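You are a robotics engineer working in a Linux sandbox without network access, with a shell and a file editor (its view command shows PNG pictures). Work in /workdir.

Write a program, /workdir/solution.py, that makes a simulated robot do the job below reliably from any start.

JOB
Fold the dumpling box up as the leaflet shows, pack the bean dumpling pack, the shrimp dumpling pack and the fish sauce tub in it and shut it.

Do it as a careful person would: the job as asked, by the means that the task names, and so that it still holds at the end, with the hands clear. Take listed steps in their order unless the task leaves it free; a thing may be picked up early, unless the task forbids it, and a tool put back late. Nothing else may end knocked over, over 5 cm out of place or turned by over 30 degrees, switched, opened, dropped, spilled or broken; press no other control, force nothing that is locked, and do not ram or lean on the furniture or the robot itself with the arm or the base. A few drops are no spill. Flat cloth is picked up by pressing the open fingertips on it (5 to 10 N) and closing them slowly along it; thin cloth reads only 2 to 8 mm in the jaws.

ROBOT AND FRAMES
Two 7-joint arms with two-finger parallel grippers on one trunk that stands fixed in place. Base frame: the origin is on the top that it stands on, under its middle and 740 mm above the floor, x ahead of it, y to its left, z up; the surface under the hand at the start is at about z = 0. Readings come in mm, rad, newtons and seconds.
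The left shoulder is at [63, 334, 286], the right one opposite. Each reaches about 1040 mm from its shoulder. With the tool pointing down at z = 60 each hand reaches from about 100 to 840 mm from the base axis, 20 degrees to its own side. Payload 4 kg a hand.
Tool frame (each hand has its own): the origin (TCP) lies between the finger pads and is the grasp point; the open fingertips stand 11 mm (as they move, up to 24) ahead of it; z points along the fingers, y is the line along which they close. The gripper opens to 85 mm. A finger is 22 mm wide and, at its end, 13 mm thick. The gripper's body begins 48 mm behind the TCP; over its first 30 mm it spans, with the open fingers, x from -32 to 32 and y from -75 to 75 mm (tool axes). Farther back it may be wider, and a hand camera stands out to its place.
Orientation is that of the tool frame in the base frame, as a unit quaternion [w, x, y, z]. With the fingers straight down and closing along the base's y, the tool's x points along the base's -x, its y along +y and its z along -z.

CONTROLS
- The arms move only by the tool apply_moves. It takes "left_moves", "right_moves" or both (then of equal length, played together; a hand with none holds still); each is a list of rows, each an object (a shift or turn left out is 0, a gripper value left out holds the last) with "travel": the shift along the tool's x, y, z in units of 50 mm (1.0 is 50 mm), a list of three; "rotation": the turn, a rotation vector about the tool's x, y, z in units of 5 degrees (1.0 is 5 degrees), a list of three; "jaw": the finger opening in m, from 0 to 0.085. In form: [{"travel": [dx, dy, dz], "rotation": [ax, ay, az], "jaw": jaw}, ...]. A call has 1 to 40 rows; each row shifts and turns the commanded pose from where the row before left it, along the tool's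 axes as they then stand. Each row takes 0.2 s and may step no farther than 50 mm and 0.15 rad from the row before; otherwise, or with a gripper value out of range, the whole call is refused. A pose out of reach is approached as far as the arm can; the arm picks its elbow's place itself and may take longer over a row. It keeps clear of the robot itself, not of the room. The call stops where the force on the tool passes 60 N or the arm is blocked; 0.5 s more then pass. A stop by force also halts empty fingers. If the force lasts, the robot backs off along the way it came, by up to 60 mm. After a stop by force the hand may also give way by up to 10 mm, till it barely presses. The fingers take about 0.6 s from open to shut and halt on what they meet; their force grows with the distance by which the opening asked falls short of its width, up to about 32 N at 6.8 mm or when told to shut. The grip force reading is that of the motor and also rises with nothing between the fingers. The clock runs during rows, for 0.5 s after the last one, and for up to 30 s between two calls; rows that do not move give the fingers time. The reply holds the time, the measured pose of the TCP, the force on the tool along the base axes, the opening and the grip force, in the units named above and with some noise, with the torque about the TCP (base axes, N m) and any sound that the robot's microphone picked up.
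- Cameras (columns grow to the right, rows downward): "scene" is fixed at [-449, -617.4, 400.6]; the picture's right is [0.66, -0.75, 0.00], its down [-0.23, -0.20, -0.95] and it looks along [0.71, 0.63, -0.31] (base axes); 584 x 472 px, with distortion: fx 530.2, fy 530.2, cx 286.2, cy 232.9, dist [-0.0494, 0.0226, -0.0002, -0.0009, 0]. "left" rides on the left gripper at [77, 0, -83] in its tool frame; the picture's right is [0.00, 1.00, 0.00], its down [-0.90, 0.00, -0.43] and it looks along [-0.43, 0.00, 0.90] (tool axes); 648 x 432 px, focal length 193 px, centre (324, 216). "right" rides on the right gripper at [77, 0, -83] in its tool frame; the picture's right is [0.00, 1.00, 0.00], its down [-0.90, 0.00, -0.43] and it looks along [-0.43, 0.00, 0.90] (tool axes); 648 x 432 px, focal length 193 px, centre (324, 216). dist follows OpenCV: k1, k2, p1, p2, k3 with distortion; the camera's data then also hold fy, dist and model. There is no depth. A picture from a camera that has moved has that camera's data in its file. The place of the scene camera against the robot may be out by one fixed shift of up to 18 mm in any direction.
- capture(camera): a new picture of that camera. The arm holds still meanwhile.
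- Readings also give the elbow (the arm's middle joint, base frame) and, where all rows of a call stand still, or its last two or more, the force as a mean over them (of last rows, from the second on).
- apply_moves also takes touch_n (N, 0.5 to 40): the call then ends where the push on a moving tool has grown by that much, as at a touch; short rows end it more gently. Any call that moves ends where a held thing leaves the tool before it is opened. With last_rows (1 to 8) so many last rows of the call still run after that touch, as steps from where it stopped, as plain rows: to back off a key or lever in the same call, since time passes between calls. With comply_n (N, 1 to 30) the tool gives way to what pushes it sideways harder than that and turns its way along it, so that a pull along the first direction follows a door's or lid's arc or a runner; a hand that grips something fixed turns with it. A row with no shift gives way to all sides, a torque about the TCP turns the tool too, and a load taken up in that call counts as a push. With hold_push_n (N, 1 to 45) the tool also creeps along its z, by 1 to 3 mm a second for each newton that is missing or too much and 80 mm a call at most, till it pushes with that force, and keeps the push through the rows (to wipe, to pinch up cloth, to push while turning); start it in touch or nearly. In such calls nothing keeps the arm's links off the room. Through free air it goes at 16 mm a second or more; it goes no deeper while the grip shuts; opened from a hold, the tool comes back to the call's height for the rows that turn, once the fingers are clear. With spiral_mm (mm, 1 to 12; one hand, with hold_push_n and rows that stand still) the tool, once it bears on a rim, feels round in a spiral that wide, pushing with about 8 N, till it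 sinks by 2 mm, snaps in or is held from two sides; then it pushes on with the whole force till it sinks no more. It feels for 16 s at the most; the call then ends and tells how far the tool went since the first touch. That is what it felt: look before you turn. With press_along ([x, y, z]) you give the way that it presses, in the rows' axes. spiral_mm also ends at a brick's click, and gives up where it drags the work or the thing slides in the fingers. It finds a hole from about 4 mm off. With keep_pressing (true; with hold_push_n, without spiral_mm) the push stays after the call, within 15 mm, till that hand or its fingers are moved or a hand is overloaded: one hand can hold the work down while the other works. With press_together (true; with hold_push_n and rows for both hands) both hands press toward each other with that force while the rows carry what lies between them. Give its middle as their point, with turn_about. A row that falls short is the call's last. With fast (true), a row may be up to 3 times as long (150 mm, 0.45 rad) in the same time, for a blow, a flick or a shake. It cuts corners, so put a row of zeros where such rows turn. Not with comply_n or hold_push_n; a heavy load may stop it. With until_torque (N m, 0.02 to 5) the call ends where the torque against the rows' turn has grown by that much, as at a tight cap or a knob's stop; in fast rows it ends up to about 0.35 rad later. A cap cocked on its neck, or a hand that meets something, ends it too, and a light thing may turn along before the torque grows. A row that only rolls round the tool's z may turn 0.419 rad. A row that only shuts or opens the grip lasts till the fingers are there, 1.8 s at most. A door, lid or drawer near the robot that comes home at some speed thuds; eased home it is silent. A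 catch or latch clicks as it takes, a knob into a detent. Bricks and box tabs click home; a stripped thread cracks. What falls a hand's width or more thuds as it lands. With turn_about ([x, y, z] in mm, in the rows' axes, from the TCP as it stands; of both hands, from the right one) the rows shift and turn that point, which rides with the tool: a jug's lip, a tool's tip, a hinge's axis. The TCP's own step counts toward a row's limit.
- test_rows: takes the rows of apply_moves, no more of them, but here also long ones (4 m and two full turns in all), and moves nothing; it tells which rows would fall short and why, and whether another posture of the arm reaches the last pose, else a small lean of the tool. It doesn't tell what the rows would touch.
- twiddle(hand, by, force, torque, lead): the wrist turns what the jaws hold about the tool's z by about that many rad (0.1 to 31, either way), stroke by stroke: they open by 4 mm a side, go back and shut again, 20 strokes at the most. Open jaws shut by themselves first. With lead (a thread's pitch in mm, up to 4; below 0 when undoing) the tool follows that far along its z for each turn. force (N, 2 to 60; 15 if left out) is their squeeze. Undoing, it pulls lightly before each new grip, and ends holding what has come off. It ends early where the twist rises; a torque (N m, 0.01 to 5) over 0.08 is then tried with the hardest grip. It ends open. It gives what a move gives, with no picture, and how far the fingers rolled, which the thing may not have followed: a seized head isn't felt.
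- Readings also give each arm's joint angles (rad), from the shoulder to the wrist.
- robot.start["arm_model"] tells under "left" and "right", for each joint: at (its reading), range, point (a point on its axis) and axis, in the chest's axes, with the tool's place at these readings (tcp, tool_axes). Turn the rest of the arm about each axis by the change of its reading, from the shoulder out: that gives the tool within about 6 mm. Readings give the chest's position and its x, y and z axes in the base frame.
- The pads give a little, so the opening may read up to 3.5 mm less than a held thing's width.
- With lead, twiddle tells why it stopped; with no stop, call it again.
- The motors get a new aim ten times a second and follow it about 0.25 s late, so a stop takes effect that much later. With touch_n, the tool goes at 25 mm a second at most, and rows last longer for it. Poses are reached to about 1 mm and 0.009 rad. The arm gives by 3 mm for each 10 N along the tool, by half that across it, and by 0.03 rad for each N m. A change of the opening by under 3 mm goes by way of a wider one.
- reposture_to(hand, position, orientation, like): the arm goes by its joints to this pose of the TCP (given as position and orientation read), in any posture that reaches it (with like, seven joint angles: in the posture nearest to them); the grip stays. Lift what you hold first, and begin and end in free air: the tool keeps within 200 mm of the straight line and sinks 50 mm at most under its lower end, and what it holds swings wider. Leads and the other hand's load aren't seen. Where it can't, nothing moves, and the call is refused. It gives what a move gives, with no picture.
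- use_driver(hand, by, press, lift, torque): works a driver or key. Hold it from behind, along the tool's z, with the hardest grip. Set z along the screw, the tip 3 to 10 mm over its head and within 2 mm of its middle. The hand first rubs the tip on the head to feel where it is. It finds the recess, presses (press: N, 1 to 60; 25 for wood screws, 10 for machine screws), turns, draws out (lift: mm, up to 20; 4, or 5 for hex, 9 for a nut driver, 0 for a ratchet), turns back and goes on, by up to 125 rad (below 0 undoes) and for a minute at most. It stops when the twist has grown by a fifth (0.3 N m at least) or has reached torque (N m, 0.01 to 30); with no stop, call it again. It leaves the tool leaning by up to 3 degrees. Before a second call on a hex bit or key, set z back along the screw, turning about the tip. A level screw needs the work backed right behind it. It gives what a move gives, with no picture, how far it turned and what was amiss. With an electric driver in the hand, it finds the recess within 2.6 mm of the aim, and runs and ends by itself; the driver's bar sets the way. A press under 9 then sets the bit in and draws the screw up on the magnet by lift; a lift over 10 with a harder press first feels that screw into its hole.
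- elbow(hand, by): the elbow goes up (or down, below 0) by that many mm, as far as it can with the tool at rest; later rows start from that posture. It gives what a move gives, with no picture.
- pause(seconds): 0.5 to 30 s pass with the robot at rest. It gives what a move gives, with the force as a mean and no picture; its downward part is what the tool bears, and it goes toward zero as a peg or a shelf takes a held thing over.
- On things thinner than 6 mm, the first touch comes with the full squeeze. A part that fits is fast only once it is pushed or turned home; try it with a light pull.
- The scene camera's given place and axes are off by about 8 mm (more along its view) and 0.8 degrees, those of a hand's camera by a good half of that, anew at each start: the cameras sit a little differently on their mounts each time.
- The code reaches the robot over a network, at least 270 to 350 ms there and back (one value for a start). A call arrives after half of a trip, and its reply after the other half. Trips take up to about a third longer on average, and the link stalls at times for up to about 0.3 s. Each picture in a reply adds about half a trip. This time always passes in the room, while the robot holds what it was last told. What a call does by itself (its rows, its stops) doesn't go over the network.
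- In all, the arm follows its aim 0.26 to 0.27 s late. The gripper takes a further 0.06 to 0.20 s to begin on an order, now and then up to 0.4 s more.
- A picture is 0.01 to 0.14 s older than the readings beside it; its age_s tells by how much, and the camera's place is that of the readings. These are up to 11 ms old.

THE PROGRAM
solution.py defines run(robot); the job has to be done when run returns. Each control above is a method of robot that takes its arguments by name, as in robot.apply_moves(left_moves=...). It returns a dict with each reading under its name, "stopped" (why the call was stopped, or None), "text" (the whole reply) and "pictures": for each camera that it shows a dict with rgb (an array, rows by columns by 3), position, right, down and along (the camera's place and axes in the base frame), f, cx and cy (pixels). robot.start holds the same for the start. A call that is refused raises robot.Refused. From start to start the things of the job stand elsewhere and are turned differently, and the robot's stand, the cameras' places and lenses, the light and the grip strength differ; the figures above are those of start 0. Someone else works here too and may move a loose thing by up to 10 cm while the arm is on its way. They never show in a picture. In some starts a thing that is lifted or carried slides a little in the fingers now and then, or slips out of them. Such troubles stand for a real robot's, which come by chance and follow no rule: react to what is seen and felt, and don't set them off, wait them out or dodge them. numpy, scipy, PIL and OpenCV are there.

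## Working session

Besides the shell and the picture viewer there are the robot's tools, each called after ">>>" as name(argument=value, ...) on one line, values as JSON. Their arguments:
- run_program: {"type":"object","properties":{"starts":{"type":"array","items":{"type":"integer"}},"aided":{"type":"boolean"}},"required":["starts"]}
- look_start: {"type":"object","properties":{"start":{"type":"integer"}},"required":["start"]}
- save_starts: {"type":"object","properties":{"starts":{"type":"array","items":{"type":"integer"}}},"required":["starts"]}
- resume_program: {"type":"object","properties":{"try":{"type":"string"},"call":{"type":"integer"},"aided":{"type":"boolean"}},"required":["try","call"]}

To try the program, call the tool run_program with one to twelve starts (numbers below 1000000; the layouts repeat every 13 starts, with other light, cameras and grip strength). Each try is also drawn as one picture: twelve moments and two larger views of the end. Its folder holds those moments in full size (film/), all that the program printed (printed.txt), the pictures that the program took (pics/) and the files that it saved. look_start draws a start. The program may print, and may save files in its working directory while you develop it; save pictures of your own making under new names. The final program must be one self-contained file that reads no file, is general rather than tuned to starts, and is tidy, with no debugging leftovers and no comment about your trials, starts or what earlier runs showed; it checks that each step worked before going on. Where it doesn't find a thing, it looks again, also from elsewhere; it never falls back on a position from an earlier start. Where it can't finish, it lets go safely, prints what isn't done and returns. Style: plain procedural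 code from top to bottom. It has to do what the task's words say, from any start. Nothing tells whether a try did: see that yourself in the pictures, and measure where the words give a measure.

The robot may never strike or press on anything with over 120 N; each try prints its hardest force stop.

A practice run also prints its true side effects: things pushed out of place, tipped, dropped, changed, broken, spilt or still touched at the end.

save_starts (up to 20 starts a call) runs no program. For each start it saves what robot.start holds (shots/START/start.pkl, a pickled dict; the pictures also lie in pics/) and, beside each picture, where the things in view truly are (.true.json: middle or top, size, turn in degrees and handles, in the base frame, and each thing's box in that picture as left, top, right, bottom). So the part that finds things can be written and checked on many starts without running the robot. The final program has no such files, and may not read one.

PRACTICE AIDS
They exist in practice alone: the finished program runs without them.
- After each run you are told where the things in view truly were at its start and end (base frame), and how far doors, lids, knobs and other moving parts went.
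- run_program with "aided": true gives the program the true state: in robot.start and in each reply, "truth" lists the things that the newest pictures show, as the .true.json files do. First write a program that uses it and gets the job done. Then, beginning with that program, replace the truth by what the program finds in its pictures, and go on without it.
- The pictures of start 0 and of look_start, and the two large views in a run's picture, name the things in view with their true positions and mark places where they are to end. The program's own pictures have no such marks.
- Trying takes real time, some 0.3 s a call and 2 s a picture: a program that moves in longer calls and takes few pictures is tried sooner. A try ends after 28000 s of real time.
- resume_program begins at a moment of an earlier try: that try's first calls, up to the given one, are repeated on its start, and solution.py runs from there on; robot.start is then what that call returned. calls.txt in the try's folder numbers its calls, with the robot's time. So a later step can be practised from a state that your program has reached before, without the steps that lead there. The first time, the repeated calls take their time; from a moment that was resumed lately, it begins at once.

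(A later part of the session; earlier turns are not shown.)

>>> run_program(starts=[1041,1044,1043,1094], aided=true)

```text
start 1041: the program ran to its end; ended at 271 s after 112 calls; force stops 0; side effects: none; picture: runs/071_start1041/film.png
truly, at the start (base frame, mm): dumpling box middle [123.0, 165.0, 1.0], turned -99.0 degrees; bean dumpling pack middle [178.0, -255.0, 9.0], turned 60.0 degrees; dumpling box inside top [127.0, 164.0, 2.0], turned -99.0 degrees; shrimp dumpling pack middle [78.0, -226.0, 9.0], turned 120.0 degrees; fish sauce tub middle [164.0, -104.0, 9.0], turned -105.0 degrees; leaflet middle [355.0, -289.0, 133.0], turned -95.0 degrees; dumpling box tuck flap middle [377.0, 126.0, 1.0], turned to -0.0 degrees (shut 90.0, open 0.0); dumpling box lid middle [295.0, 138.0, 1.0], turned to -0.0 degrees (shut 90.0, open 0.0); dumpling box right lid wing middle [280.0, 36.0, 1.0], turned to 0.0 degrees (shut 90.0, open 0.0); dumpling box left lid wing middle [311.0, 240.0, 1.0], turned to 0.0 degrees (shut 90.0, open 0.0); dumpling box back wall middle [209.0, 151.0, 1.0], turned to -0.0 degrees (shut 90.0, open 0.0); dumpling box right back ear middle [191.0, 46.0, 1.0], turned to 0.0 degrees (shut 90.0, open 0.0); dumpling box left back ear middle [224.0, 258.0, 1.0], turned to 0.0 degrees (shut 90.0, open 0.0); dumpling box right outer wall middle [105.0, 46.0, 1.0], turned to -0.0 degrees (shut 90.0, open 0.0); dumpling box right wall top middle [99.0, 10.0, 1.0], turned to 0.0 degrees (shut 90.0, open 0.0); dumpling box left outer wall middle [141.0, 283.0, 1.0], turned to -0.0 degrees (shut 90.0, open 0.0)
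truly, at the end (base frame, mm): dumpling box middle [168.0, 275.0, 3.0], turned -89.0 degrees; bean dumpling pack middle [178.0, -255.0, 9.0], turned 60.0 degrees; dumpling box inside top [172.0, 275.0, 4.0], turned -89.0 degrees; shrimp dumpling pack middle [78.0, -226.0, 9.0], turned 120.0 degrees; fish sauce tub middle [164.0, -104.0, 9.0], turned -105.0 degrees; dumpling box right back ear middle [257.0, 193.0, 26.0], turned to 88.7 degrees (shut 90.0, open 0.0); dumpling box right lid wing middle [345.0, 176.0, 4.0], turned to 1.3 degrees (shut 90.0, open 0.0); dumpling box back wall middle [256.0, 277.0, 2.0], turned to -3.3 degrees (shut 90.0, open 0.0); dumpling box lid middle [342.0, 279.0, 3.0], turned to 4.9 degrees (shut 90.0, open 0.0); dumpling box right outer wall middle [171.0, 155.0, 3.0], turned to -0.6 degrees (shut 90.0, open 0.0); dumpling box right wall top middle [172.0, 118.0, 2.0], turned to 0.0 degrees (shut 90.0, open 0.0); dumpling box right inner wall middle [173.0, 83.0, 2.0], turned to 0.0 degrees (shut 90.0, open 0.0); dumpling box tuck flap middle [425.0, 281.0, 7.0], turned to 0.7 degrees (shut 90.0, open 0.0); dumpling box left back ear middle [253.0, 359.0, 26.0], turned to 92.5 degrees (shut 90.0, open 0.0); dumpling box left lid wing middle [340.0, 382.0, 3.0], turned to 0.3 degrees (shut 90.0, open 0.0); dumpling box right front ear middle [85.0, 165.0, 2.0], turned to 0.0 degrees (shut 90.0, open 0.0)
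truly, parts that move: dumpling box tuck flap turns from 90 (shut) to 0 (open) degrees: -0 at the start, -0 to 0.7 on the way, 0.7 at the end; dumpling box lid turns from 90 (shut) to 0 (open) degrees: -0 at the start, -0.2 to 10.9 on the way, 4.9 at the end; dumpling box right lid wing turns from 90 (shut) to 0 (open) degrees: 0 at the start, 0 to 2.3 on the way, 1.3 at the end; dumpling box left lid wing turns from 90 (shut) to 0 (open) degrees: 0 at the start, 0 to 0.3 on the way, 0.3 at the end; dumpling box back wall turns from 90 (shut) to 0 (open) degrees: -0 at the start, -6.5 to 16.7 on the way, -3.3 at the end; dumpling box right back ear turns from 90 (shut) to 0 (open) degrees: 0 at the start, 0 to 172 on the way, 88.7 at the end; dumpling box left back ear turns from 90 (shut) to 0 (open) degrees: 0 at the start, 0 to 172 on the way, 92.5 at the end; dumpling box right outer wall turns from 90 (shut) to 0 (open) degrees: -0 at the start, -0.6 to -0 on the way, -0.6 at the end
Stopped: an arm could not go its way. Not done: raise the back and front walls; lock the side walls; pack the three items; shut the lid

start 1044: the program ran to its end; ended at 278 s after 116 calls; force stops 0; side effects: none; picture: runs/071_start1044/film.png
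truly, at the start (base frame, mm): dumpling box middle [51.0, 159.0, 1.0], turned -54.0 degrees; bean dumpling pack middle [43.0, -212.0, 9.0], turned 77.0 degrees; dumpling box inside top [54.0, 162.0, 2.0], turned -54.0 degrees; shrimp dumpling pack middle [182.0, -133.0, 9.0], turned -177.0 degrees; fish sauce tub middle [148.0, -301.0, 9.0], turned 4.0 degrees; leaflet middle [362.0, -221.0, 133.0], turned -85.0 degrees; dumpling box right lid wing middle [253.0, 178.0, 1.0], turned to 0.0 degrees (shut 90.0, open 0.0); dumpling box right back ear middle [183.0, 123.0, 1.0], turned to 0.0 degrees (shut 90.0, open 0.0); dumpling box right inner wall middle [163.0, 4.0, 1.0], turned to 0.0 degrees (shut 90.0, open 0.0); dumpling box right wall top middle [142.0, 33.0, 1.0], turned to 0.0 degrees (shut 90.0, open 0.0); dumpling box right outer wall middle [121.0, 62.0, 1.0], turned to -0.0 degrees (shut 90.0, open 0.0); dumpling box lid middle [192.0, 261.0, 1.0], turned to -0.0 degrees (shut 90.0, open 0.0)
truly, at the end (base frame, mm): dumpling box middle [167.0, 292.0, 17.0], turned -91.0 degrees; bean dumpling pack middle [43.0, -212.0, 9.0], turned 77.0 degrees; shrimp dumpling pack middle [182.0, -133.0, 9.0], turned -177.0 degrees; fish sauce tub middle [148.0, -301.0, 9.0], turned 4.0 degrees; dumpling box right back ear middle [257.0, 207.0, 35.0], turned to 90.6 degrees (shut 90.0, open 0.0); dumpling box right lid wing middle [335.0, 186.0, 3.0], turned to 1.3 degrees (shut 90.0, open 0.0); dumpling box back wall middle [252.0, 291.0, 13.0], turned to -27.9 degrees (shut 90.0, open 0.0); dumpling box lid middle [337.0, 289.0, 2.0], turned to 21.6 degrees (shut 90.0, open 0.0); dumpling box right outer wall middle [165.0, 172.0, 16.0], turned to -1.6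 degrees (shut 90.0, open 0.0); dumpling box right wall top middle [164.0, 136.0, 15.0], turned to 0.0 degrees (shut 90.0, open 0.0); dumpling box tuck flap middle [420.0, 287.0, 5.0], turned to 0.7 degrees (shut 90.0, open 0.0); dumpling box right inner wall middle [164.0, 100.0, 14.0], turned to 0.0 degrees (shut 90.0, open 0.0); dumpling box left back ear middle [261.0, 373.0, 35.0], turned to 92.5 degrees (shut 90.0, open 0.0); dumpling box left lid wing middle [339.0, 392.0, 3.0], turned to 0.6 degrees (shut 90.0, open 0.0); dumpling box right front ear middle [80.0, 187.0, 6.0], turned to 0.0 degrees (shut 90.0, open 0.0); dumpling box front wall middle [81.0, 294.0, 5.0], turned to 0.6 degrees (shut 90.0, open 0.0)
truly, parts that move: dumpling box right lid wing turns from 90 (shut) to 0 (open) degrees: 0 at the start, 0 to 3.7 on the way, 1.3 at the end; dumpling box right back ear turns from 90 (shut) to 0 (open) degrees: 0 at the start, 0 to 172 on the way, 90.6 at the end; dumpling box right inner wall turns from 90 (shut) to 0 (open) degrees: 0 at the start, 0 to 0.1 on the way, 0 at the end; dumpling box right wall top turns from 90 (shut) to 0 (open) degrees: 0 at the start, 0 to 0.1 on the way, 0 at the end; dumpling box right outer wall turns from 90 (shut) to 0 (open) degrees: -0 at the start, -1.6 to 0.1 on the way, -1.6 at the end; dumpling box lid turns from 90 (shut) to 0 (open) degrees: -0 at the start, -0.4 to 50.2 on the way, 21.6 at the end; dumpling box back wall turns from 90 (shut) to 0 (open) degrees: -0 at the start, -61.4 to 17.2 on the way, -27.9 at the end; dumpling box right front ear turns from 90 (shut) to 0 (open) degrees: -0 at the start, -0 to 0.1 on the way, 0 at the end
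Stopped: an arm could not go its way. Not done: raise the back and front walls; lock the side walls; pack the three items; shut the lid

start 1043: the program ran to its end; ended at 1005 s after 388 calls; force stops 0; side effects: none; picture: runs/071_start1043/film.png
truly, at the start (base frame, mm): dumpling box middle [93.0, 164.0, 1.0], turned -108.0 degrees; bean dumpling pack middle [168.0, -77.0, 9.0], turned 36.0 degrees; shrimp dumpling pack middle [79.0, -206.0, 9.0], turned -174.0 degrees; fish sauce tub middle [215.0, 63.0, 11.0], turned 164.0 degrees; leaflet middle [371.0, -208.0, 133.0], turned -92.0 degrees; dumpling box tuck flap middle [337.0, 84.0, 1.0], turned to 0.0 degrees (shut 90.0, open 0.0); dumpling box right lid wing middle [227.0, 12.0, 1.0], turned to 0.0 degrees (shut 90.0, open 0.0); dumpling box left lid wing middle [291.0, 208.0, 1.0], turned to 0.0 degrees (shut 90.0, open 0.0); dumpling box lid middle [258.0, 110.0, 1.0], turned to 0.0 degrees (shut 90.0, open 0.0); dumpling box left back ear middle [208.0, 239.0, 1.0], turned to 0.0 degrees (shut 90.0, open 0.0); dumpling box right back ear middle [141.0, 36.0, 1.0], turned to 0.0 degrees (shut 90.0, open 0.0); dumpling box left inner wall middle [152.0, 347.0, 1.0], turned to 0.0 degrees (shut 90.0, open 0.0); dumpling box back wall middle [176.0, 137.0, 1.0], turned to -0.0 degrees (shut 90.0, open 0.0); dumpling box left wall top middle [141.0, 313.0, 1.0], turned to 0.0 degrees (shut 90.0, open 0.0); dumpling box left outer wall middle [130.0, 278.0, 1.0], turned to -0.0 degrees (shut 90.0, open 0.0); dumpling box right outer wall middle [56.0, 50.0, 1.0], turned to 0.0 degrees (shut 90.0, open 0.0)
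truly, at the end (base frame, mm): dumpling box middle [445.0, 342.0, 1.0], turned -90.0 degrees; bean dumpling pack middle [447.0, 343.0, 11.0], turned -8.0 degrees; dumpling box inside top [449.0, 342.0, 2.0], turned -90.0 degrees; shrimp dumpling pack middle [449.0, 343.0, 28.0], turned -7.0 degrees; fish sauce tub middle [236.0, -236.0, 20.0], turned -26.0 degrees; dumpling box tuck flap middle [497.0, 342.0, 205.0], turned to 0.3 degrees (shut 90.0, open 0.0); dumpling box lid middle [498.0, 342.0, 121.0], turned to 0.6 degrees (shut 90.0, open 0.0); dumpling box left lid wing middle [498.0, 445.0, 122.0], turned to 1.1 degrees (shut 90.0, open 0.0); dumpling box right lid wing middle [498.0, 239.0, 122.0], turned to 0.4 degrees (shut 90.0, open 0.0); dumpling box left wall top middle [446.0, 426.0, 69.0], turned to 90.2 degrees (shut 90.0, open 0.0); dumpling box right wall top middle [445.0, 258.0, 69.0], turned to 89.9 degrees (shut 90.0, open 0.0); dumpling box front wall middle [392.0, 342.0, 35.0], turned to 89.3 degrees (shut 90.0, open 0.0); dumpling box right front ear middle [415.0, 259.0, 34.0], turned to 89.5 degrees (shut 90.0, open 0.0); dumpling box left inner wall middle [446.0, 424.0, 36.0], turned to 90.0 degrees (shut 90.0, open 0.0); dumpling box right inner wall middle [445.0, 261.0, 36.0], turned to 89.5 degrees (shut 90.0, open 0.0); dumpling box left outer wall middle [446.0, 428.0, 35.0], turned to 89.6 degrees (shut 90.0, open 0.0)
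truly, parts that move: dumpling box tuck flap turns from 90 (shut) to 0 (open) degrees: 0 at the start, 0 to 0.5 on the way, 0.3 at the end; dumpling box right lid wing turns from 90 (shut) to 0 (open) degrees: 0 at the start, 0 to 0.5 on the way, 0.4 at the end; dumpling box left lid wing turns from 90 (shut) to 0 (open) degrees: 0 at the start, 0 to 1.2 on the way, 1.1 at the end; dumpling box lid turns from 90 (shut) to 0 (open) degrees: 0 at the start, 0 to 1.3 on the way, 0.6 at the end; dumpling box left back ear turns from 90 (shut) to 0 (open) degrees: 0 at the start, 0 to 172 on the way, 89.5 at the end; dumpling box right back ear turns from 90 (shut) to 0 (open) degrees: 0 at the start, 0 to 172 on the way, 89.5 at the end; dumpling box left inner wall turns from 90 (shut) to 0 (open) degrees: 0 at the start, 0 to 105.9 on the way, 90 at the end; dumpling box back wall turns from 90 (shut) to 0 (open) degrees: -0 at the start, -0.1 to 90.1 on the way, 90 at the end
Stopped: the fish sauce tub could not be put in the box. Not done: pack the three items; shut the lid

start 1094: the program ran to its end; ended at 813 s after 325 calls; force stops 0; side effects: none; picture: runs/071_start1094/film.png
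truly, at the start (base frame, mm): dumpling box middle [70.0, 164.0, 1.0], turned -109.0 degrees; bean dumpling pack middle [114.0, -64.0, 9.0], turned -71.0 degrees; shrimp dumpling pack middle [121.0, -166.0, 9.0], turned -157.0 degrees; fish sauce tub middle [9.0, -230.0, 9.0], turned -99.0 degrees; leaflet middle [343.0, -206.0, 133.0], turned -90.0 degrees; dumpling box left lid wing middle [268.0, 206.0, 1.0], turned to 0.0 degrees (shut 90.0, open 0.0); dumpling box tuck flap middle [314.0, 82.0, 1.0], turned to -0.0 degrees (shut 90.0, open 0.0); dumpling box lid middle [235.0, 109.0, 1.0], turned to -0.0 degrees (shut 90.0, open 0.0); dumpling box left back ear middle [186.0, 238.0, 1.0], turned to 0.0 degrees (shut 90.0, open 0.0); dumpling box right lid wing middle [203.0, 11.0, 1.0], turned to 0.0 degrees (shut 90.0, open 0.0); dumpling box back wall middle [153.0, 136.0, 1.0], turned to -0.0 degrees (shut 90.0, open 0.0); dumpling box left wall top middle [120.0, 312.0, 1.0], turned to 0.0 degrees (shut 90.0, open 0.0); dumpling box left inner wall middle [131.0, 346.0, 1.0], turned to 0.0 degrees (shut 90.0, open 0.0); dumpling box left outer wall middle [108.0, 278.0, 1.0], turned to -0.0 degrees (shut 90.0, open 0.0); dumpling box right back ear middle [117.0, 35.0, 1.0], turned to 0.0 degrees (shut 90.0, open 0.0)
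truly, at the end (base frame, mm): dumpling box left wall top middle [392.0, 485.0, 69.0], turned to 89.9 degrees (shut 90.0, open 0.0); dumpling box lid middle [396.0, 402.0, 68.0], turned to 93.0 degrees (shut 90.0, open 0.0); dumpling box left lid wing middle [396.0, 476.0, 43.0], turned to 95.8 degrees (shut 90.0, open 0.0); dumpling box tuck flap middle [342.0, 401.0, 37.0], turned to 86.4 degrees (shut 90.0, open 0.0); dumpling box front wall middle [339.0, 401.0, 35.0], turned to 90.4 degrees (shut 90.0, open 0.0); dumpling box left inner wall middle [392.0, 482.0, 36.0], turned to 89.5 degrees (shut 90.0, open 0.0); dumpling box left outer wall middle [392.0, 488.0, 35.0], turned to 89.6 degrees (shut 90.0, open 0.0); dumpling box right wall top middle [392.0, 318.0, 69.0], turned to 88.8 degrees (shut 90.0, open 0.0); dumpling box back wall middle [447.0, 402.0, 35.0], turned to 87.6 degrees (shut 90.0, open 0.0); dumpling box right lid wing middle [396.0, 327.0, 43.0], turned to 95.7 degrees (shut 90.0, open 0.0); dumpling box right inner wall middle [392.0, 321.0, 36.0], turned to 90.6 degrees (shut 90.0, open 0.0); dumpling box right outer wall middle [393.0, 315.0, 35.0], turned to 89.6 degrees (shut 90.0, open 0.0)
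truly, parts that move: dumpling box left lid wing turns from 90 (shut) to 0 (open) degrees: 0 at the start, 0 to 172 on the way, 95.8 at the end; dumpling box tuck flap turns from 90 (shut) to 0 (open) degrees: -0 at the start, -0 to 113.4 on the way, 86.4 at the end; dumpling box lid turns from 90 (shut) to 0 (open) degrees: -0 at the start, -1.2 to 93 on the way, 93 at the end; dumpling box left back ear turns from 90 (shut) to 0 (open) degrees: 0 at the start, 0 to 172 on the way, 89.5 at the end; dumpling box right lid wing turns from 90 (shut) to 0 (open) degrees: 0 at the start, 0 to 172 on the way, 95.7 at the end; dumpling box back wall turns from 90 (shut) to 0 (open) degrees: -0 at the start, -0.1 to 90.1 on the way, 87.6 at the end; dumpling box left wall top turns from 90 (shut) to 0 (open) degrees: 0 at the start, 0 to 103 on the way, 89.9 at the end; dumpling box left inner wall turns from 90 (shut) to 0 (open) degrees: 0 at the start, 0 to 105.6 on the way, 89.5 at the end
The box is folded, packed and shut.
```

```bash
cd /workdir && ls && wc -l src/*.py && cat src/a_head.py src/b_motion.py
```

```text
dev
pics
runs
shots
solution.py
src
start0
tmp
   62 src/a_head.py
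  164 src/b_motion.py
  225 src/c_vision.py
  353 src/d_fold.py
  206 src/e_pack.py
  138 src/f_shut.py
   36 src/y_run.py
   78 src/z_dev.py
 1262 total
"""Folds the dumpling box, packs it and shuts it.

The wall behind the table serves as a third hand: the box is folded against it.
Lengths are in mm and angles in degrees. A hand's pose is [x, y, z, spin, lean x, lean y]: spin is the turn about
the upright (0: camera toward -x) and the lean is that of the wrist. Places on the box are (u, v, z), from the
middle of its floor, with u toward the lid and v to the left.
"""
import cv2
import numpy as np
from scipy.ndimage import map_coordinates
from scipy.optimize import least_squares
from scipy.spatial.transform import Rotation

SIGN = {'left': 1, 'right': -1}
OTHER = {'left': 'right', 'right': 'left'}
FORWARD = {'left': 360, 'right': 0}  # the spin at which a hand's camera looks toward the wall
ITEMS = {'bean dumpling pack': (70, 54), 'shrimp dumpling pack': (70, 54), 'fish sauce tub': (44, 44)}
ITEM_HEIGHT = 18
CARRY = 60           # the height at which items are carried, so that one that slips does not fall far
PITCH = 2.0          # the grid on which the table is searched for items
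DOWN = np.diag([-1.0, 1.0, -1.0])
SHOULDER = np.array([60.0, 330.0, 286.0])
LEAFLET = (225, 70)  # its stand keeps within this distance of the wall, and to the right of this y
TABLE_EDGE = -70     # the x at which the table begins
TIP = 24             # how far the shut fingertips stand ahead of the tool's point

STATE = {}           # the robot, its last reply, the clicks heard and the wall's x
AIM = {}             # each hand's commanded pose
BOX = np.zeros(3)    # the box's x, y and turn
FOLDS = {}           # the angle of each panel that has been folded
SEEN = {}            # where each item that is still to be packed was last seen
PACKED = []          # the items that are in the box
MOUNT = np.zeros(6)  # how the left camera is off its given place and axes


def vec(*values):
    return np.array(values, float)


def sin(angle):
    return np.sin(np.radians(angle))


def cos(angle):
    return np.cos(np.radians(angle))


def turn(angle):
    return np.array([[cos(angle), -sin(angle)], [sin(angle), cos(angle)]])


def rotation(*vector):
    return Rotation.from_rotvec(np.radians(vector)).as_matrix()


def wrap(angle, period=360):
    return (angle + period / 2) % period - period / 2


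def require(condition, fault):
    if not condition:
        raise RuntimeError(fault)


# ---------------------------------------------------------------- arms

def axes(pose):
    return rotation(-pose[5], pose[4], 0) @ rotation(0, 0, pose[3]) @ DOWN


def pose_of(position, frame, near_spin):
    up = -frame[:, 2]
    slope = np.hypot(up[0], up[1])
    lean = up[:2] / max(slope, 1e-9) * np.degrees(np.arctan2(slope, up[2]))
    level = rotation(lean[1], -lean[0], 0) @ frame @ DOWN
    return np.r_[position, near_spin + wrap(np.degrees(np.arctan2(level[1, 0], level[0, 0])) - near_spin), lean]


def backed(pose, distance):
    """The pose drawn back along the fingers."""
    return np.r_[pose[:3] - distance * axes(pose)[:, 2], pose[3:]]


def moved(pose, x=0, y=0, z=0):
    return pose + vec(x, y, z, 0, 0, 0)


def at(u, v, z, spin=0, lean_u=0, lean_v=0, place=BOX):
    """The pose that has the tool's point at this spot of the box, or of another place."""
    return np.r_[place[:2] + turn(place[2]) @ [u, v], z, spin + place[2], turn(place[2]) @ [lean_u, lean_v]]


def tip_length(jaw):
    """The fingertips come forward as the jaws shut."""
    return TIP - 13 * (jaw / 85) ** 2.3


def tip_at(*spot, jaw=0, place=BOX):
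    return backed(at(*spot, place=place), tip_length(jaw))


def touching(spot, normal, *attitude):
    """The pose in which the shut fingertips lie on a face of the box that has this outward normal."""
    reach = abs(normal @ axes(vec(0, 0, 0, *attitude))[:, :2]) @ [11, 13]
    return tip_at(*spot + reach * normal, *attitude)


def wrist_from_shoulder(hand, pose):
    """How far the wrist is from the shoulder, and in which direction."""
    x, y, z = backed(pose, 310)[:3] - SHOULDER * [1, SIGN[hand], 1]
    return np.linalg.norm([x, y, z]), np.degrees(np.arctan2(y, x))


def call(control, **arguments):
    STATE['reply'] = getattr(STATE['robot'], control)(**arguments)
    STATE['clicks'] += STATE['reply']['text'].count('click')
    trace_call(control)  #DEV
    return STATE['reply']


def measured(hand):
    w, x, y, z = STATE['reply'][hand + '_orientation']
    joints = np.degrees(STATE['reply'][hand + '_joint angles'])
    near_spin = SIGN[hand] * (180 - joints[0] + joints[2] - joints[4] * cos(joints[5]) - joints[6])
    return pose_of(STATE['reply'][hand + '_position'], Rotation.from_quat([x, y, z, w]).as_matrix(), near_spin)


def force(hand):
    return vec(*(STATE['reply'].get(hand + '_mean force') or STATE['reply'][hand + '_wrist_force']))


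def gap(hand):
    return STATE['reply'][hand + '_finger_gap']


def row(start, end):
    frame = axes(start)
    return {'travel': (frame.T @ (end[:3] - start[:3]) / 50).tolist(),
            'rotation': (Rotation.from_matrix(frame.T @ axes(end)).as_rotvec(degrees=True) / 5).tolist()}


def in_steps(ways, step, rest):
    """Cuts the hands' ways into equally many short steps, and adds some that stand still."""
    corners = np.stack([np.vstack([AIM[hand], way]) for hand, way in ways.items()], 1)
    poses = []
    for start, end in zip(corners, corners[1:]):
        length, angle = np.linalg.norm((end - start).reshape(-1, 2, 3), axis=2).max(0)
        poses += list(np.linspace(start, end, 1 + int(np.ceil(max(length / step, angle / 8, 1))))[1:])
    return np.array(poses + poses[-1:] * rest)


def move(ways, jaw=None, step=40, rest=2, **options):
    """Takes one hand or both along their ways. Gives False where a touch that was asked for ended the move."""
    poses = in_steps(ways, step, rest)
    check_way(ways, poses, jaw)  #DEV
    while len(poses):
        rows = {}
        for hand, way in zip(ways, poses[:40].transpose(1, 0, 2)):
            rows[hand + '_moves'] = [row(start, end) for start, end in zip([AIM[hand], *way], way)]
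            if jaw is not None:
                rows[hand + '_moves'][0]['jaw'] = jaw / 1000
        reply = call('apply_moves', **rows, **options)
        if not reply['stopped'] and 'out of reach' not in reply['text']:
            AIM.update(zip(ways, poses[:40][-1]))
            poses = poses[40:]
            continue
        AIM.update({hand: measured(hand) for hand in ways})
        if 'held thing' not in str(reply['stopped']):
            require(reply['stopped'] and options, 'an arm could not go its way')
            return False
        nearest = np.argmin(np.linalg.norm(poses[:40] - [AIM[hand] for hand in ways], axis=(1, 2)))
        poses = in_steps(dict(zip(ways, poses[nearest:].transpose(1, 0, 2))), step, 0)
    for hand in ways:
        if rest > 1 and np.linalg.norm(force(hand)) < 1.5:
            AIM[hand] = moved(AIM[hand], *0.4 * (measured(hand) - AIM[hand])[:3])
    return True


def go(hand, way, **options):
    return move({hand: way}, **options)


def shift(hand, x=0, y=0, z=0, **options):
    return go(hand, moved(AIM[hand], x, y, z), **options)


def grip(hand, jaw):
    go(hand, AIM[hand], jaw=jaw, rest=4)


def take_posture(hand, pose):
    """Goes to the pose with the elbow up and the wrist's roll at the pose's spin."""
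    heading = wrist_from_shoulder(hand, pose)[1]
    like = np.radians([-SIGN[hand] * heading, 23, 0, 103, 0, 52, 180 - SIGN[hand] * (pose[3] - heading)])
    x, y, z, w = Rotation.from_matrix(axes(pose)).as_quat()
    reply = call('reposture_to', hand=hand, position=pose[:3].tolist(), orientation=[w, x, y, z], like=like.tolist())
    require(not reply['stopped'], 'an arm could not take its working posture')
    AIM[hand] = pose


def bear(hand, direction, newtons, first=0, most=10):
    """Goes on in that direction till the hand pushes with about that force, and gives the force."""
    direction = vec(*direction)
    stiffness = 3.0 if direction[2] else 1.7
    step, gone = first, 0
    for _ in range(6):
        shift(hand, *direction * step, step=5, rest=3)
        gone += step
        push = -force(hand) @ direction
        if abs(push - newtons) < 0.5 + 0.2 * newtons or gone >= most:
            break
        step = min(np.clip((newtons - push) / stiffness, -4, 4) + 0.7 * (push < 0.8), most - gone)
    return push


def press(hand, pose, newtons):
    """Sets the fingertips on the card and presses it to the table."""
    go(hand, moved(pose, z=14))
    go(hand, pose, step=6, rest=0)
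    require(bear(hand, (0, 0, -1), newtons, newtons / 3, 14) > newtons / 3, 'the fingers found nothing to press on')


def look(hand='left'):
    reply = STATE['robot'].capture(camera=hand)
    trace_picture(reply)  #DEV
    return make_view(reply['pictures'][hand], hand)
```

```bash
cd /workdir && cat src/d_fold.py src/f_shut.py src/y_run.py
```

```text
# ---------------------------------------------------------------- getting ready

def get_ready():
    """Brings both hands up into their working posture."""
    for hand, y in (('right', -160), ('left', 150)):
        AIM[hand] = measured(hand)
        go(hand, [np.r_[300, side, 310, AIM[hand][3:]] for side in (AIM[hand][1], min(AIM[hand][1], y))], jaw=85)
    take_posture('right', vec(270, -330, 320, -180, 0, 0))
    take_posture('left', vec(280, 150, 280, 180, 0, 0))


def find_blank():
    """Looks at the blank from three sides, which also tells how the camera sits on its mount."""
    faces = box_faces(FOLDS)
    for height in (230, 270):
        views = []
        for x, y, spin in ((250, 190, 180), (230, 130, 90), (290, 200, 0)):
            go('left', vec(x, y, height, spin, 0, 0))
            views.append(look())
        guess = search(views[0], faces, vec(150, 190, 0), (144, 144, 60), (16, 16, 10))
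        BOX[:], share = fit(views, faces, fit(views[:1], faces, guess)[0], calibrate=True)
        trace('blank', BOX, share, MOUNT)  #DEV
        if share > 0.6:
            return
        MOUNT[:] = 0
    raise RuntimeError('the blank was not found')


def feel_wall():
    go('left', vec(350, 190, 210, 0, -25, 0), jaw=0)
    require(not shift('left', x=200, step=10, touch_n=3), 'no wall was found behind the table')
    pose = measured('left')
    STATE['wall'] = (pose[:3] + axes(pose) @ [-11, 0, TIP])[0]
    trace('wall', STATE['wall'])  #DEV
    go('left', vec(330, 190, 230, 0, -10, 0), jaw=85)


def find_box(pose):
    """Updates the box's place from that pose of the left hand, or from nearby, and gives the view."""
    for offset in ((0, 0, 0), (0, 20, 30), (-20, -20, 50)):
        go('left', moved(pose, *offset), jaw=85)
        view = look()
        place = spot_box(view, BOX)
        trace('box', place)  #DEV
        if place is not None:
            BOX[:] = place
            return view
    raise RuntimeError('the box was lost from sight')


def look_at_blank():
    return find_box(vec(STATE['wall'] - 190, 360, 240, 270, 0, 0))


def look_at_box():
    return find_box(vec(STATE['wall'] - 135, BOX[1] + 60, 240, 270, 0, 0))


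def drag_blank():
    """Slides the blank square to the wall: first away from the leaflet, then till it nearly touches the wall.

    It follows the fingers' twist only in part and only while it slides, so it is slid to and fro where it is askew.
    """
    goal = vec(STATE['wall'] - 152, 275)
    for attempt in range(8):
        look_at_blank()
        miss = goal - at(150, 0, 0)[:2]
        if abs(miss[0]) < 5 + attempt and abs(miss[1]) < 12 and abs(BOX[2]) < 2 + attempt:
            return
        go('left', vec(STATE['wall'] - 190, 480, 240, 270, 0, 0))
        go('right', [at(150, -20, AIM['right'][2], -180), at(150, 0, 100, -180)], jaw=85)
        press('right', at(150, 0, 13, -180), 14)
        start, end = AIM['right'], goal + np.clip(0.15 * miss, -3, 3)
        spots = [start[:2], vec(min(start[0], end[0]), end[1]), end] + [end - [60, 0], end] * round(abs(BOX[2]) / 8)
        gone = np.cumsum(np.linalg.norm(np.diff(spots, axis=0), axis=1))
        spins = np.interp(gone, [0, gone[-1]], [start[3], -180 - np.clip(0.6 * BOX[2], -8, 8)])
        go('right', [np.r_[spot, start[2], spin, 0, 0] for spot, spin in zip(spots[1:], spins)], step=20)
        shift('right', z=30)
        go('right', vec(STATE['wall'] - 250, 140, 150, -180, 0, 0))
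    raise RuntimeError('the blank could not be brought to the wall')


# ---------------------------------------------------------------- folding the tray

def lift_flap(hand, crease, out, length, spin, lean, last):
    """Folds a flat flap up to the last angle.

    The finger's side first carries the flap's edge up by friction, which leaves it a little open. Then the finger goes
    under it and sweeps it over.
    """
    inward = np.r_[-turn(BOX[2]) @ out, 0]
    edge, table = 0, abs(12 * sin(lean))

    def on_arc(angle, push=0, rise=0, radius=length):
        u, v = crease + vec(*out) * (radius * cos(angle) + 11 + edge - push)
        return tip_at(u, v, table + radius * sin(angle) + rise, spin, -out[1] * lean, out[0] * lean)

    go(hand, on_arc(0, -7, 50), jaw=0)
    for _ in range(3):
        go(hand, on_arc(0, -7, 10))
        go(hand, on_arc(0, -7), step=5, rest=0)
        bear(hand, (0, 0, -1), 2.5, 0.5, 8)
        table += AIM[hand][2] - on_arc(0)[2]
        go(hand, on_arc(0), step=4, rest=0)
        bear(hand, inward, 7.5, 3.5)
        edge -= (measured(hand) - on_arc(0))[:3] @ inward
        go(hand, [on_arc(angle, 4.5) for angle in range(0, 31, 5)], step=6, rest=3)
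        carried = -force(hand) @ inward > 3
        go(hand, on_arc(30, -15), step=10, rest=0)
        if carried:
            break
        edge = 0
    go(hand, [on_arc(0, -8, 1), on_arc(8, 3, -0.11 * length)], step=10, rest=0)
    go(hand, [on_arc(angle, 3, -0.135 * length) for angle in range(10, 65, 5)], step=6, rest=0)
    go(hand, [on_arc(angle, 0, 1, 0.75 * length) for angle in np.linspace(80, last, 9)], step=8)
    back = [on_arc(angle, 0, 4, 0.75 * length) for angle in np.linspace(last - 15, 90, 4)]
    go(hand, back + [on_arc(90, -15, 40)], step=15, rest=0)


def crease_back_ear(side):
    """Lays a back ear right over, so that it stays upright, while the other hand holds the back wall down."""
    for _ in range(3):
        if side == 'right':
            go('right', at(70, -150, 90, -270, -15))
            go('left', at(110, 60, 100, 180, 20, 10), jaw=0)
            press('left', tip_at(92, 40, 6, 180, 20, 10), 20)
            lift_flap('right', (80, -83.3), (0, -1), 48, -270, -15, 180)
            shift('left', z=70)
        else:
            go('left', at(95, 150, 100, 270, 20))
            go('right', at(85, -35, 110, -270, 0, -8), jaw=0)
            press('right', tip_at(85, -30, 3, -270, 0, -8), 20)
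            lift_flap('left', (76, 83.3), (0, 1), 48, 270, -20, 180)
            shift('right', z=90)
        shift('left', z=60, rest=0)
        go('right', at(40, -150, 150, -225))
        FOLDS[side + ' back ear'] = 90
        view = look_at_blank()
        if panel_angle(view if side == 'left' else look(side), side + ' back ear', range(0, 91, 15)) > 50:
            return
        drag_blank()
    raise RuntimeError(f'the {side} back ear would not stay up')


def crease_back_ears():
    crease_back_ear('right')
    crease_back_ear('left')


def turn_back_wall():
    """Turns the back wall up by its right ear, with the crease just clear of the table, on the way to the wall.

    Where it has not followed the hand by half way, it is laid down again. Gives whether it is up.
    """
    go('right', [at(90, -70, 120, -180, 15), at(106, -80, 76, -180, 24)], jaw=30)
    go('right', at(91, -82.5, 33, -180, 27))
    grip('right', 0)
    if gap('right') < 1:
        return False
    go('left', vec(STATE['wall'] - 160, 500, 240, 270, 0, 0))
    places, way = [], []
    for angle in range(0, 91, 5):
        x = min(STATE['wall'] - 64 + angle / 10 - 235 * cos(angle), BOX[0] + 4 * angle)
        places.append(vec(x, np.interp(angle, [5, 50], [BOX[1], 305]), np.interp(angle, [0, 40], [BOX[2], 0])))
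        u, z = turn(angle) @ [37.5, 32] + [53.5, np.interp(angle, [0, 20, 70, 90], [1, 6, 6, 2.5])]
        way.append(at(u, -82.5, z, -180, 27 - angle, place=places[-1]))
    half = len(way) // 2
    go('right', way[1:half + 1], step=10)
    BOX[:] = places[half]
    followed = panel_angle(look(), 'back wall', range(0, 61, 5)) > 32
    go('right', way[half + 1:] if followed else way[half - 1::-1], step=10)
    BOX[:] = places[-1 if followed else 0]
    return followed


def raise_back_wall():
    """Sets the back wall upright against the wall, where the left hand takes over and holds the box down."""
    for attempt in range(4):
        if turn_back_wall():
            break
        require(attempt < 3, 'the back wall did not come up')
        grip('right', 30)
        go('right', backed(AIM['right'], 100))
        look_at_blank()
    FOLDS['back wall'] = 90
    look_at_box()
    go('left', [at(-70, 110, 200, 360, 0, 15), tip_at(-10, 30, 90, 360, -5, 26)], jaw=0)
    press('left', tip_at(-10, 12, 7, 360, -5, 26), 6)
    grip('right', 25)
    go('right', [at(5, -88, 100, -180, -50), at(-90, -130, 150, -180, -15)], step=25)
    floor = backed(AIM['left'], -TIP)[2] - 2.5
    go('left', [tip_at(-10, 12, floor, 360, -7, 13), tip_at(10, 12, floor, 360, -7, 13)], step=8)
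    BOX[0] = STATE['wall'] - 54


def front_wall_pose(hand, u=-54.5, v=55, z=52, lean=8):
    return at(u, SIGN[hand] * v, z, SIGN[hand] * 270, -1.5, SIGN[hand] * lean)


def raise_front_wall():
    """Folds the front wall past upright. By it the right hand takes the box to where both arms reach it well."""
    bear('left', (0, 0, -1), 18, 3)
    approach = [at(-120, -110, 150, spin, 0, -10) for spin in (0, -270)] + [front_wall_pose('right', -70, 88, 125, 20)]
    for _ in range(3):
        go('right', at(-140, -62, 130, 0, 0, -15))
        lift_flap('right', (-53.5, -62), (-1, 0), 68, 0, 22, 124)
        go('right', approach, jaw=60)
        go('right', front_wall_pose('right', -70, 62, 57, 20))
        go('right', front_wall_pose('right', -54.5, 62, 58, 20), jaw=0, step=4, rest=4)
        if gap('right') > 1:
            break
        go('right', approach[::-1], jaw=30)
    require(gap('right') > 1, 'the front wall did not come up')
    bear('left', (0, 0, -1), 3, -4)
    leftward = 345 + 1.1 * (500 - STATE['wall']) - BOX[1]
    move({hand: moved(AIM[hand], y=leftward) for hand in SIGN}, step=12)
    BOX[1] += leftward
    bear('right', (1, 0, 0), 7, 3, 16)
    go('left', backed(AIM['left'], 130))
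    FOLDS['front wall'] = 90
    look_at_box()


def turn_front_ear(hand):
    """Sweeps a front ear right round with the open jaws and pinches it to the front wall; it then stays turned in."""
    go(hand, front_wall_pose(hand, -105, 115, 120), jaw=40)
    go(hand, front_wall_pose(hand, -105, 115))
    go(hand, [front_wall_pose(hand, u, v) for u, v in ((-85, 115), (-65, 110), (-54.5, 97), (-54.5, 57))], step=12)
    grip(hand, 0)
    require(gap(hand) > 3.5, f'the {hand} front ear did not turn in')
    go(hand, front_wall_pose(hand, -50.5, 57))
    FOLDS[hand + ' front ear'] = 100


def hold_front_wall(hand):
    go(hand, [at(-100, SIGN[hand] * 160, 130, spin) for spin in (AIM[hand][3], SIGN[hand] * 270)]
       + [front_wall_pose(hand, v=65, z=120)], jaw=30)
    go(hand, front_wall_pose(hand))
    grip(hand, 0)
    require(gap(hand) > 1, 'the front wall could not be gripped')
    go(hand, front_wall_pose(hand, -50.5))


def let_go(hand):
    shift(hand, x=-3.5, rest=0)
    grip(hand, 40)
    go(hand, backed(AIM[hand], 75))


def raise_side_wall(hand, extra=0):
    """The other hand tips the box, so that a finger gets under the side strip and can sweep it upright.

    The box stands a little off the wall meanwhile, so that it tips freely and the lid's wing leans out of the strip's way.
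    """
    s, holder, spin = SIGN[hand], OTHER[hand], FORWARD[hand]
    level = AIM[holder]
    off_wall = min(measured(holder)[0] - 2, level[0] - 3) - extra

    def tipped(angle):
        v, z = turn(angle) @ [85.5 + s * (level[1] - BOX[1]), level[2]]
        return vec(off_wall, BOX[1] + s * (v - 85.5), z, level[3], level[4], level[5] - s * angle)

    def under(angle, back=0):
        lean, radius = np.interp(angle, [50, 88], [26, 18]), np.interp(angle, [40, 88], [100, 122])
        u = np.interp(angle, [45, 88], [-39.5, -35.5]) - 11 * cos(lean) - back
        return tip_at(u, s * (99.5 + radius * cos(angle)), radius * sin(angle) - 20.5 - 11 * sin(lean),
                      spin, -lean, np.interp(angle, [40, 75], [8 * (s > 0), 0]))

    go(hand, [at(-100, s * 160, 130, AIM[hand][3]), at(-100, s * 160, 130, spin)], jaw=0)
    go(holder, [tipped(0), tipped(5), tipped(10)], step=8, rest=1)
    go(hand, [under(35, 35), under(19, 25)])
    go(hand, under(19, extra), step=10, rest=1)
    move({hand: [under(25, extra), under(31, extra)], holder: [tipped(5), moved(tipped(0), z=-3)]}, step=8, rest=1)
    for back in (2, 6, 10):
        move({hand: under(36, back), holder: moved(level, x=-3 - back, z=-3)}, rest=0)
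        go(hand, [under(angle, back) for angle in range(40, 89, 8)], step=14)
        if np.linalg.norm(force(hand)) < 6:
            move({hand: under(88), holder: moved(level, z=-1)}, step=5, rest=0)
            return
        go(hand, [under(angle, back) for angle in (72, 56, 40)], step=14, rest=0)
    raise RuntimeError(f'the {hand} side wall did not come up')


def astride(hand, outer_pad, z, jaw, tilt=0):
    """The jaws across a side wall, with the tip of the outer pad so far out and at that height."""
    v, z = vec(outer_pad, z) + turn(-tilt) @ [-jaw / 2, 0]
    return tip_at(3, SIGN[hand] * v, z, FORWARD[hand], -18, SIGN[hand] * tilt, jaw=jaw)


def roll_inner_wall(hand):
    """One finger keeps the wall upright while the other rolls the strip over the ears and down inside."""
    inward = [astride(hand, v, z, 0) for v, z in ((85, 114), (65, 100), (61, 88), (64, 77))]
    if not go(hand, [moved(AIM[hand], z=14)] + inward, step=10, rest=1, touch_n=15):
        return False
    grip(hand, 64)
    stages = [(64, [(99, 77, 64), (101, 54, 64, 20)]), (60, [(88, 54, 60, 20), (88, 44, 60)]),
              (46, [(89, 38, 46)]), (34, [(89, 30, 34)]), (20, [(88, 26, 20)]), (4, [(84, 28, 4)])]
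    for jaw, spots in stages:
        go(hand, [astride(hand, *spot) for spot in spots], jaw=jaw, step=6)
        if force(hand)[2] > (7 if jaw > 50 else 15):
            return False
    return gap(hand) > 5


def seat_tabs(hand):
    """Strokes the doubled wall downward between the fingers, more firmly each time, till both tabs have clicked."""
    for jaw in (4, 3, 2):
        go(hand, astride(hand, 82 + jaw / 2, 8, jaw), step=4, rest=3)
        if STATE['clicks'] >= 2:
            return True
        grip(hand, 12)
        go(hand, astride(hand, 88, 30, 12))
        grip(hand, jaw - 1)
    return STATE['clicks'] >= 2


def fold_side(hand):
    raise_side_wall(hand)
    STATE['clicks'] = 0
    for attempt in range(1, 4):
        locked = roll_inner_wall(hand) and seat_tabs(hand)
        grip(hand, max(gap(hand), 30))
        shift(hand, z=150 - AIM[hand][2])
        trace('clicks', STATE['clicks'])  #DEV
        if locked:
            FOLDS.update({hand + ' wall': 90, hand + ' inner wall': 180, hand + ' front ear': 90})
            return
        go(hand, astride(hand, 185, 165, 0))
        if panel_angle(look(hand), hand + ' wall', range(0, 91, 15)) < 45:
            raise_side_wall(hand, 2 * attempt)
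        else:
            go(hand, astride(hand, 185, 45, 0), jaw=0)
            go(hand, [astride(hand, v, z, 0) for v, z in ((140, 45), (103, 58), (100, 80))], step=12, rest=0)
    raise RuntimeError(f'the {hand} side wall did not lock')


def fold_front_ears():
    turn_front_ear('left')
    let_go('right')
    turn_front_ear('right')
    let_go('right')


def fold_sides():
    fold_side('right')
    hold_front_wall('right')
    let_go('left')
    look_at_box()
    fold_side('left')
    let_go('right')
    look_at_box()


# ---------------------------------------------------------------- shutting

def steady_box(hand, lean):
    """Pinches the front wall from the side, so that the hand is out of the lid's way."""
    pose = tip_at(-53.5, SIGN[hand] * 48, 51, SIGN[hand] * 270, 0, SIGN[hand] * lean)
    go(hand, [at(-90, SIGN[hand] * 170, 200, spin) for spin in (AIM[hand][3], SIGN[hand] * 270)] + [backed(pose, 80)], jaw=40)
    go(hand, pose, step=20)
    grip(hand, 0)
    require(gap(hand) > 1, 'the front wall could not be gripped')


def release_box(hand):
    grip(hand, 30)
    go(hand, backed(AIM[hand], 90), rest=0)


def slide_box(off_wall, *hands):
    forward = STATE['wall'] - 54 - off_wall - BOX[0]
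    move({hand: moved(AIM[hand], x=forward) for hand in hands}, step=15)
    BOX[0] += forward


def crease_wing(hand):
    """Sweeps a wing forward and presses it flat on the lid, against the wall, so that it stays square to the lid."""
    s, holder = SIGN[hand], OTHER[hand]

    def behind(angle, off=0, z=108):
        normal, radius = vec(cos(angle), s * sin(angle), 0), np.interp(angle, [0, 180], [46, 32])
        hinge = vec(np.interp(angle, [0, 40], [68, 53.5]), s * 77.5, z)
        return touching(hinge + radius * vec(-sin(angle), s * cos(angle), 0) + (1 + off) * normal, normal,
                        FORWARD[hand], np.interp(angle, [60, 180], [-12, -25]), s * 23)

    beside = at(-60, s * 150, 210, FORWARD[hand])
    go(hand, [at(-60, s * 180, 210, AIM[hand][3]), beside], rest=0)
    FOLDS[hand + ' wing'] = 100
    for _ in range(3):
        slide_box(80, holder)
        go(hand, [moved(behind(0, 12, 190), y=s * 40), moved(behind(0, 12), y=s * 30)], jaw=0)
        go(hand, [behind(0, 10)] + [behind(angle) for angle in range(10, 91, 10)], step=10)
        slide_box(-1, hand, holder)
        go(hand, [behind(angle) for angle in range(100, 171, 10)] + [behind(178, 2)], step=10, rest=0)
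        bear(hand, (1, 0, 0), 6, 2, 8)
        go(hand, [behind(angle, 4) for angle in (160, 140, 120, 100)] + [behind(90, 30), behind(90, 40, 170)], step=20, rest=0)
        slide_box(0, holder)
        go(hand, beside, jaw=85)
        if panel_angle(look(hand), hand + ' wing', range(0, 101, 20)) > 50:
            return
    raise RuntimeError(f'the {hand} wing would not stay folded')


def crease_wings():
    go('right', [vec(300, -200, 330, -180, 0, 0), vec(STATE['wall'] - 170, BOX[1] - 190, 300, -225, 0, 0)], rest=0)
    go('left', at(-40, 180, 210, 300), rest=0)
    steady_box('right', 15)
    crease_wing('left')
    steady_box('left', 35)
    release_box('right')
    crease_wing('right')


def lid_spot(v, lid, along, tuck=0, down=0):
    """A spot so far along the lid and down the tuck flap, on their outside, when they stand at these angles."""
    u, z = vec(53.5, 68) + turn(lid) @ (vec(0, along) + turn(tuck) @ vec(1, down))
    return vec(u, v, z)


def on_lid(lid, off=0):
    normal = vec(cos(lid), 0, sin(lid))
    return touching(lid_spot(25, lid, 78) + off * normal, normal, 360, -16, 20)


def on_tuck(lid, tuck, off=0):
    normal = vec(cos(lid + tuck), 0, sin(lid + tuck))
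    return touching(lid_spot(-20, lid, 104.5, tuck, 38) + off * normal, normal, 0, np.interp(lid + tuck, [20, 98], [-12, -22]), -25)


def crease_tuck_flap():
    """Pinches the tuck flap and bends it forward, not so far that it loses the spring that will hold the lid."""
    def pinching(tuck, back=0, tilt=None):
        frame = rotation(0, 7 - tuck if tilt is None else tilt, 0) @ axes(vec(0, 0, 0, -90, 0, -28))
        return backed(pose_of(at(*lid_spot(-15, -7, 104.5, tuck, 34) + [8, 0, 0])[:3], frame, -90), TIP + back)

    slide_box(85, 'left')
    go('right', [at(-20, -170, 260, spin, 0, -15) for spin in (AIM['right'][3], -90)], rest=0)
    for jaw in (60, 85):
        go('right', pinching(15, 60, -20), jaw=jaw)
        go('right', pinching(15, 0, -20))
        go('right', pinching(22), jaw=0, rest=4)
        if gap('right') > 1:
            break
    require(gap('right') > 1, 'the tuck flap could not be gripped')
    go('right', [pinching(tuck) for tuck in range(25, 66, 5)], step=10)
    go('right', [pinching(tuck) for tuck in (50, 40, 28)], rest=0)
    grip('right', 30)
    go('right', pinching(28, 55), rest=0)


def round_hinge(radius, elevation):
    """The right fingertips on a circle about the lid's hinge. Any card that lies inside it clears the front wall."""
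    normal = vec(-cos(elevation), 0, sin(elevation))
    return touching(vec(53.5, -20, 68) + radius * normal, normal, 0, -22, -25)


def curl_tuck_flap():
    """One finger bends the tuck flap round till it points into the box. A flap that slides off it is taken again."""
    FOLDS['tuck flap'] = 112
    for bend in ([(12, 39), (21, 52)], [(4, 52)], [(4, 60)]):
        go('right', [moved(on_tuck(-11, 31, 12), -10, -10, 45), on_tuck(-11, 31, 12)], jaw=0)
        go('right', [on_tuck(*angles) for angles in [(-7, 29), *bend, (22, 75)]], step=8)
        slide_box(0, 'left', 'right')
        release_box('left')
        go('right', [round_hinge(112, 44), round_hinge(100, 42), round_hinge(98, 36), round_hinge(97, 30)], step=6)
        go('left', at(-40, 190, 220, 270, 0, 20), jaw=85)
        if panel_angle(look(), 'lid', range(-10, 61, 5)) > 20:
            return
        go('right', [moved(AIM['right'], -60, -30, 10), at(-100, -170, 260, -45, 0, -15)])
        steady_box('left', 35)
        slide_box(85, 'left')
    raise RuntimeError('the tuck flap could not be curled in')


def shut_lid():
    """The right finger keeps the tuck flap behind the front wall while the left one brings the lid down."""
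    go('left', [at(-40, 190, 220, 360, 0, 20), moved(on_lid(36, 6), y=50, z=60), on_lid(36, 6)], jaw=0)
    elevations = (25, 20, 15, 11)
    move({'left': [on_lid(66 - elevation) for elevation in elevations],
          'right': [round_hinge(97, elevation) for elevation in elevations]}, step=5)
    go('left', on_lid(68), step=3)
    shift('right', -60, -30, 10, rest=0)
    go('left', [on_lid(lid) for lid in (72, 78, 84, 88, 91)], step=4)
    require(force('left')[2] < 12, 'something keeps the lid from shutting')
    go('left', on_lid(85, 8), step=5, rest=0)
    go('left', backed(AIM['left'], 70), rest=0)
    go('right', at(-150, -190, 240, -45), rest=0)
    FOLDS.update({'lid': 90, 'tuck flap': 90})
    require(panel_angle(look_at_box(), 'lid', range(30, 91, 5)) >= 80, 'the lid did not stay shut')


# ---------------------------------------------------------------- the job

def withdraw():
    """Lowers an item that is still held, opens the jaws and draws both hands back."""
    for hand in SIGN:
        try:
            AIM[hand] = measured(hand)
            if gap(hand) > 35 and STATE['reply'][hand + '_grasp_force'] > 15:
                shift(hand, z=20 - AIM[hand][2], step=5, touch_n=3)
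            grip(hand, min(gap(hand) + 40, 85))
            go(hand, backed(AIM[hand], 8), step=4)
            go(hand, moved(backed(AIM[hand], 60), z=40), step=10, touch_n=10)
        except (RuntimeError, STATE['robot'].Refused):
            print(f'The {hand} hand could not be drawn back.')


def run(robot):
    STATE.update(robot=robot, reply=robot.start, clicks=0)
    plan = [('find the blank and bring it to the wall', [get_ready, find_blank, feel_wall, clear_blank, drag_blank]),
            ('raise the back and front walls', [crease_back_ears, raise_back_wall, raise_front_wall, fold_front_ears]),
            ('lock the side walls', [fold_sides]),
            ('pack the three items', [pack_items]),
            ('shut the lid', [crease_wings, crease_tuck_flap, curl_tuck_flap, shut_lid])]
    for number, (_, steps) in enumerate(plan):
        try:
            for step in steps:
                mark(step.__name__)  #DEV
                step()
        except (RuntimeError, robot.Refused) as fault:
            print(f'Stopped: {fault}. Not done:', '; '.join(name for name, _ in plan[number:]))
            mark('fault')  #DEV
            withdraw()
            return
    print('The box is folded, packed and shut.')
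```

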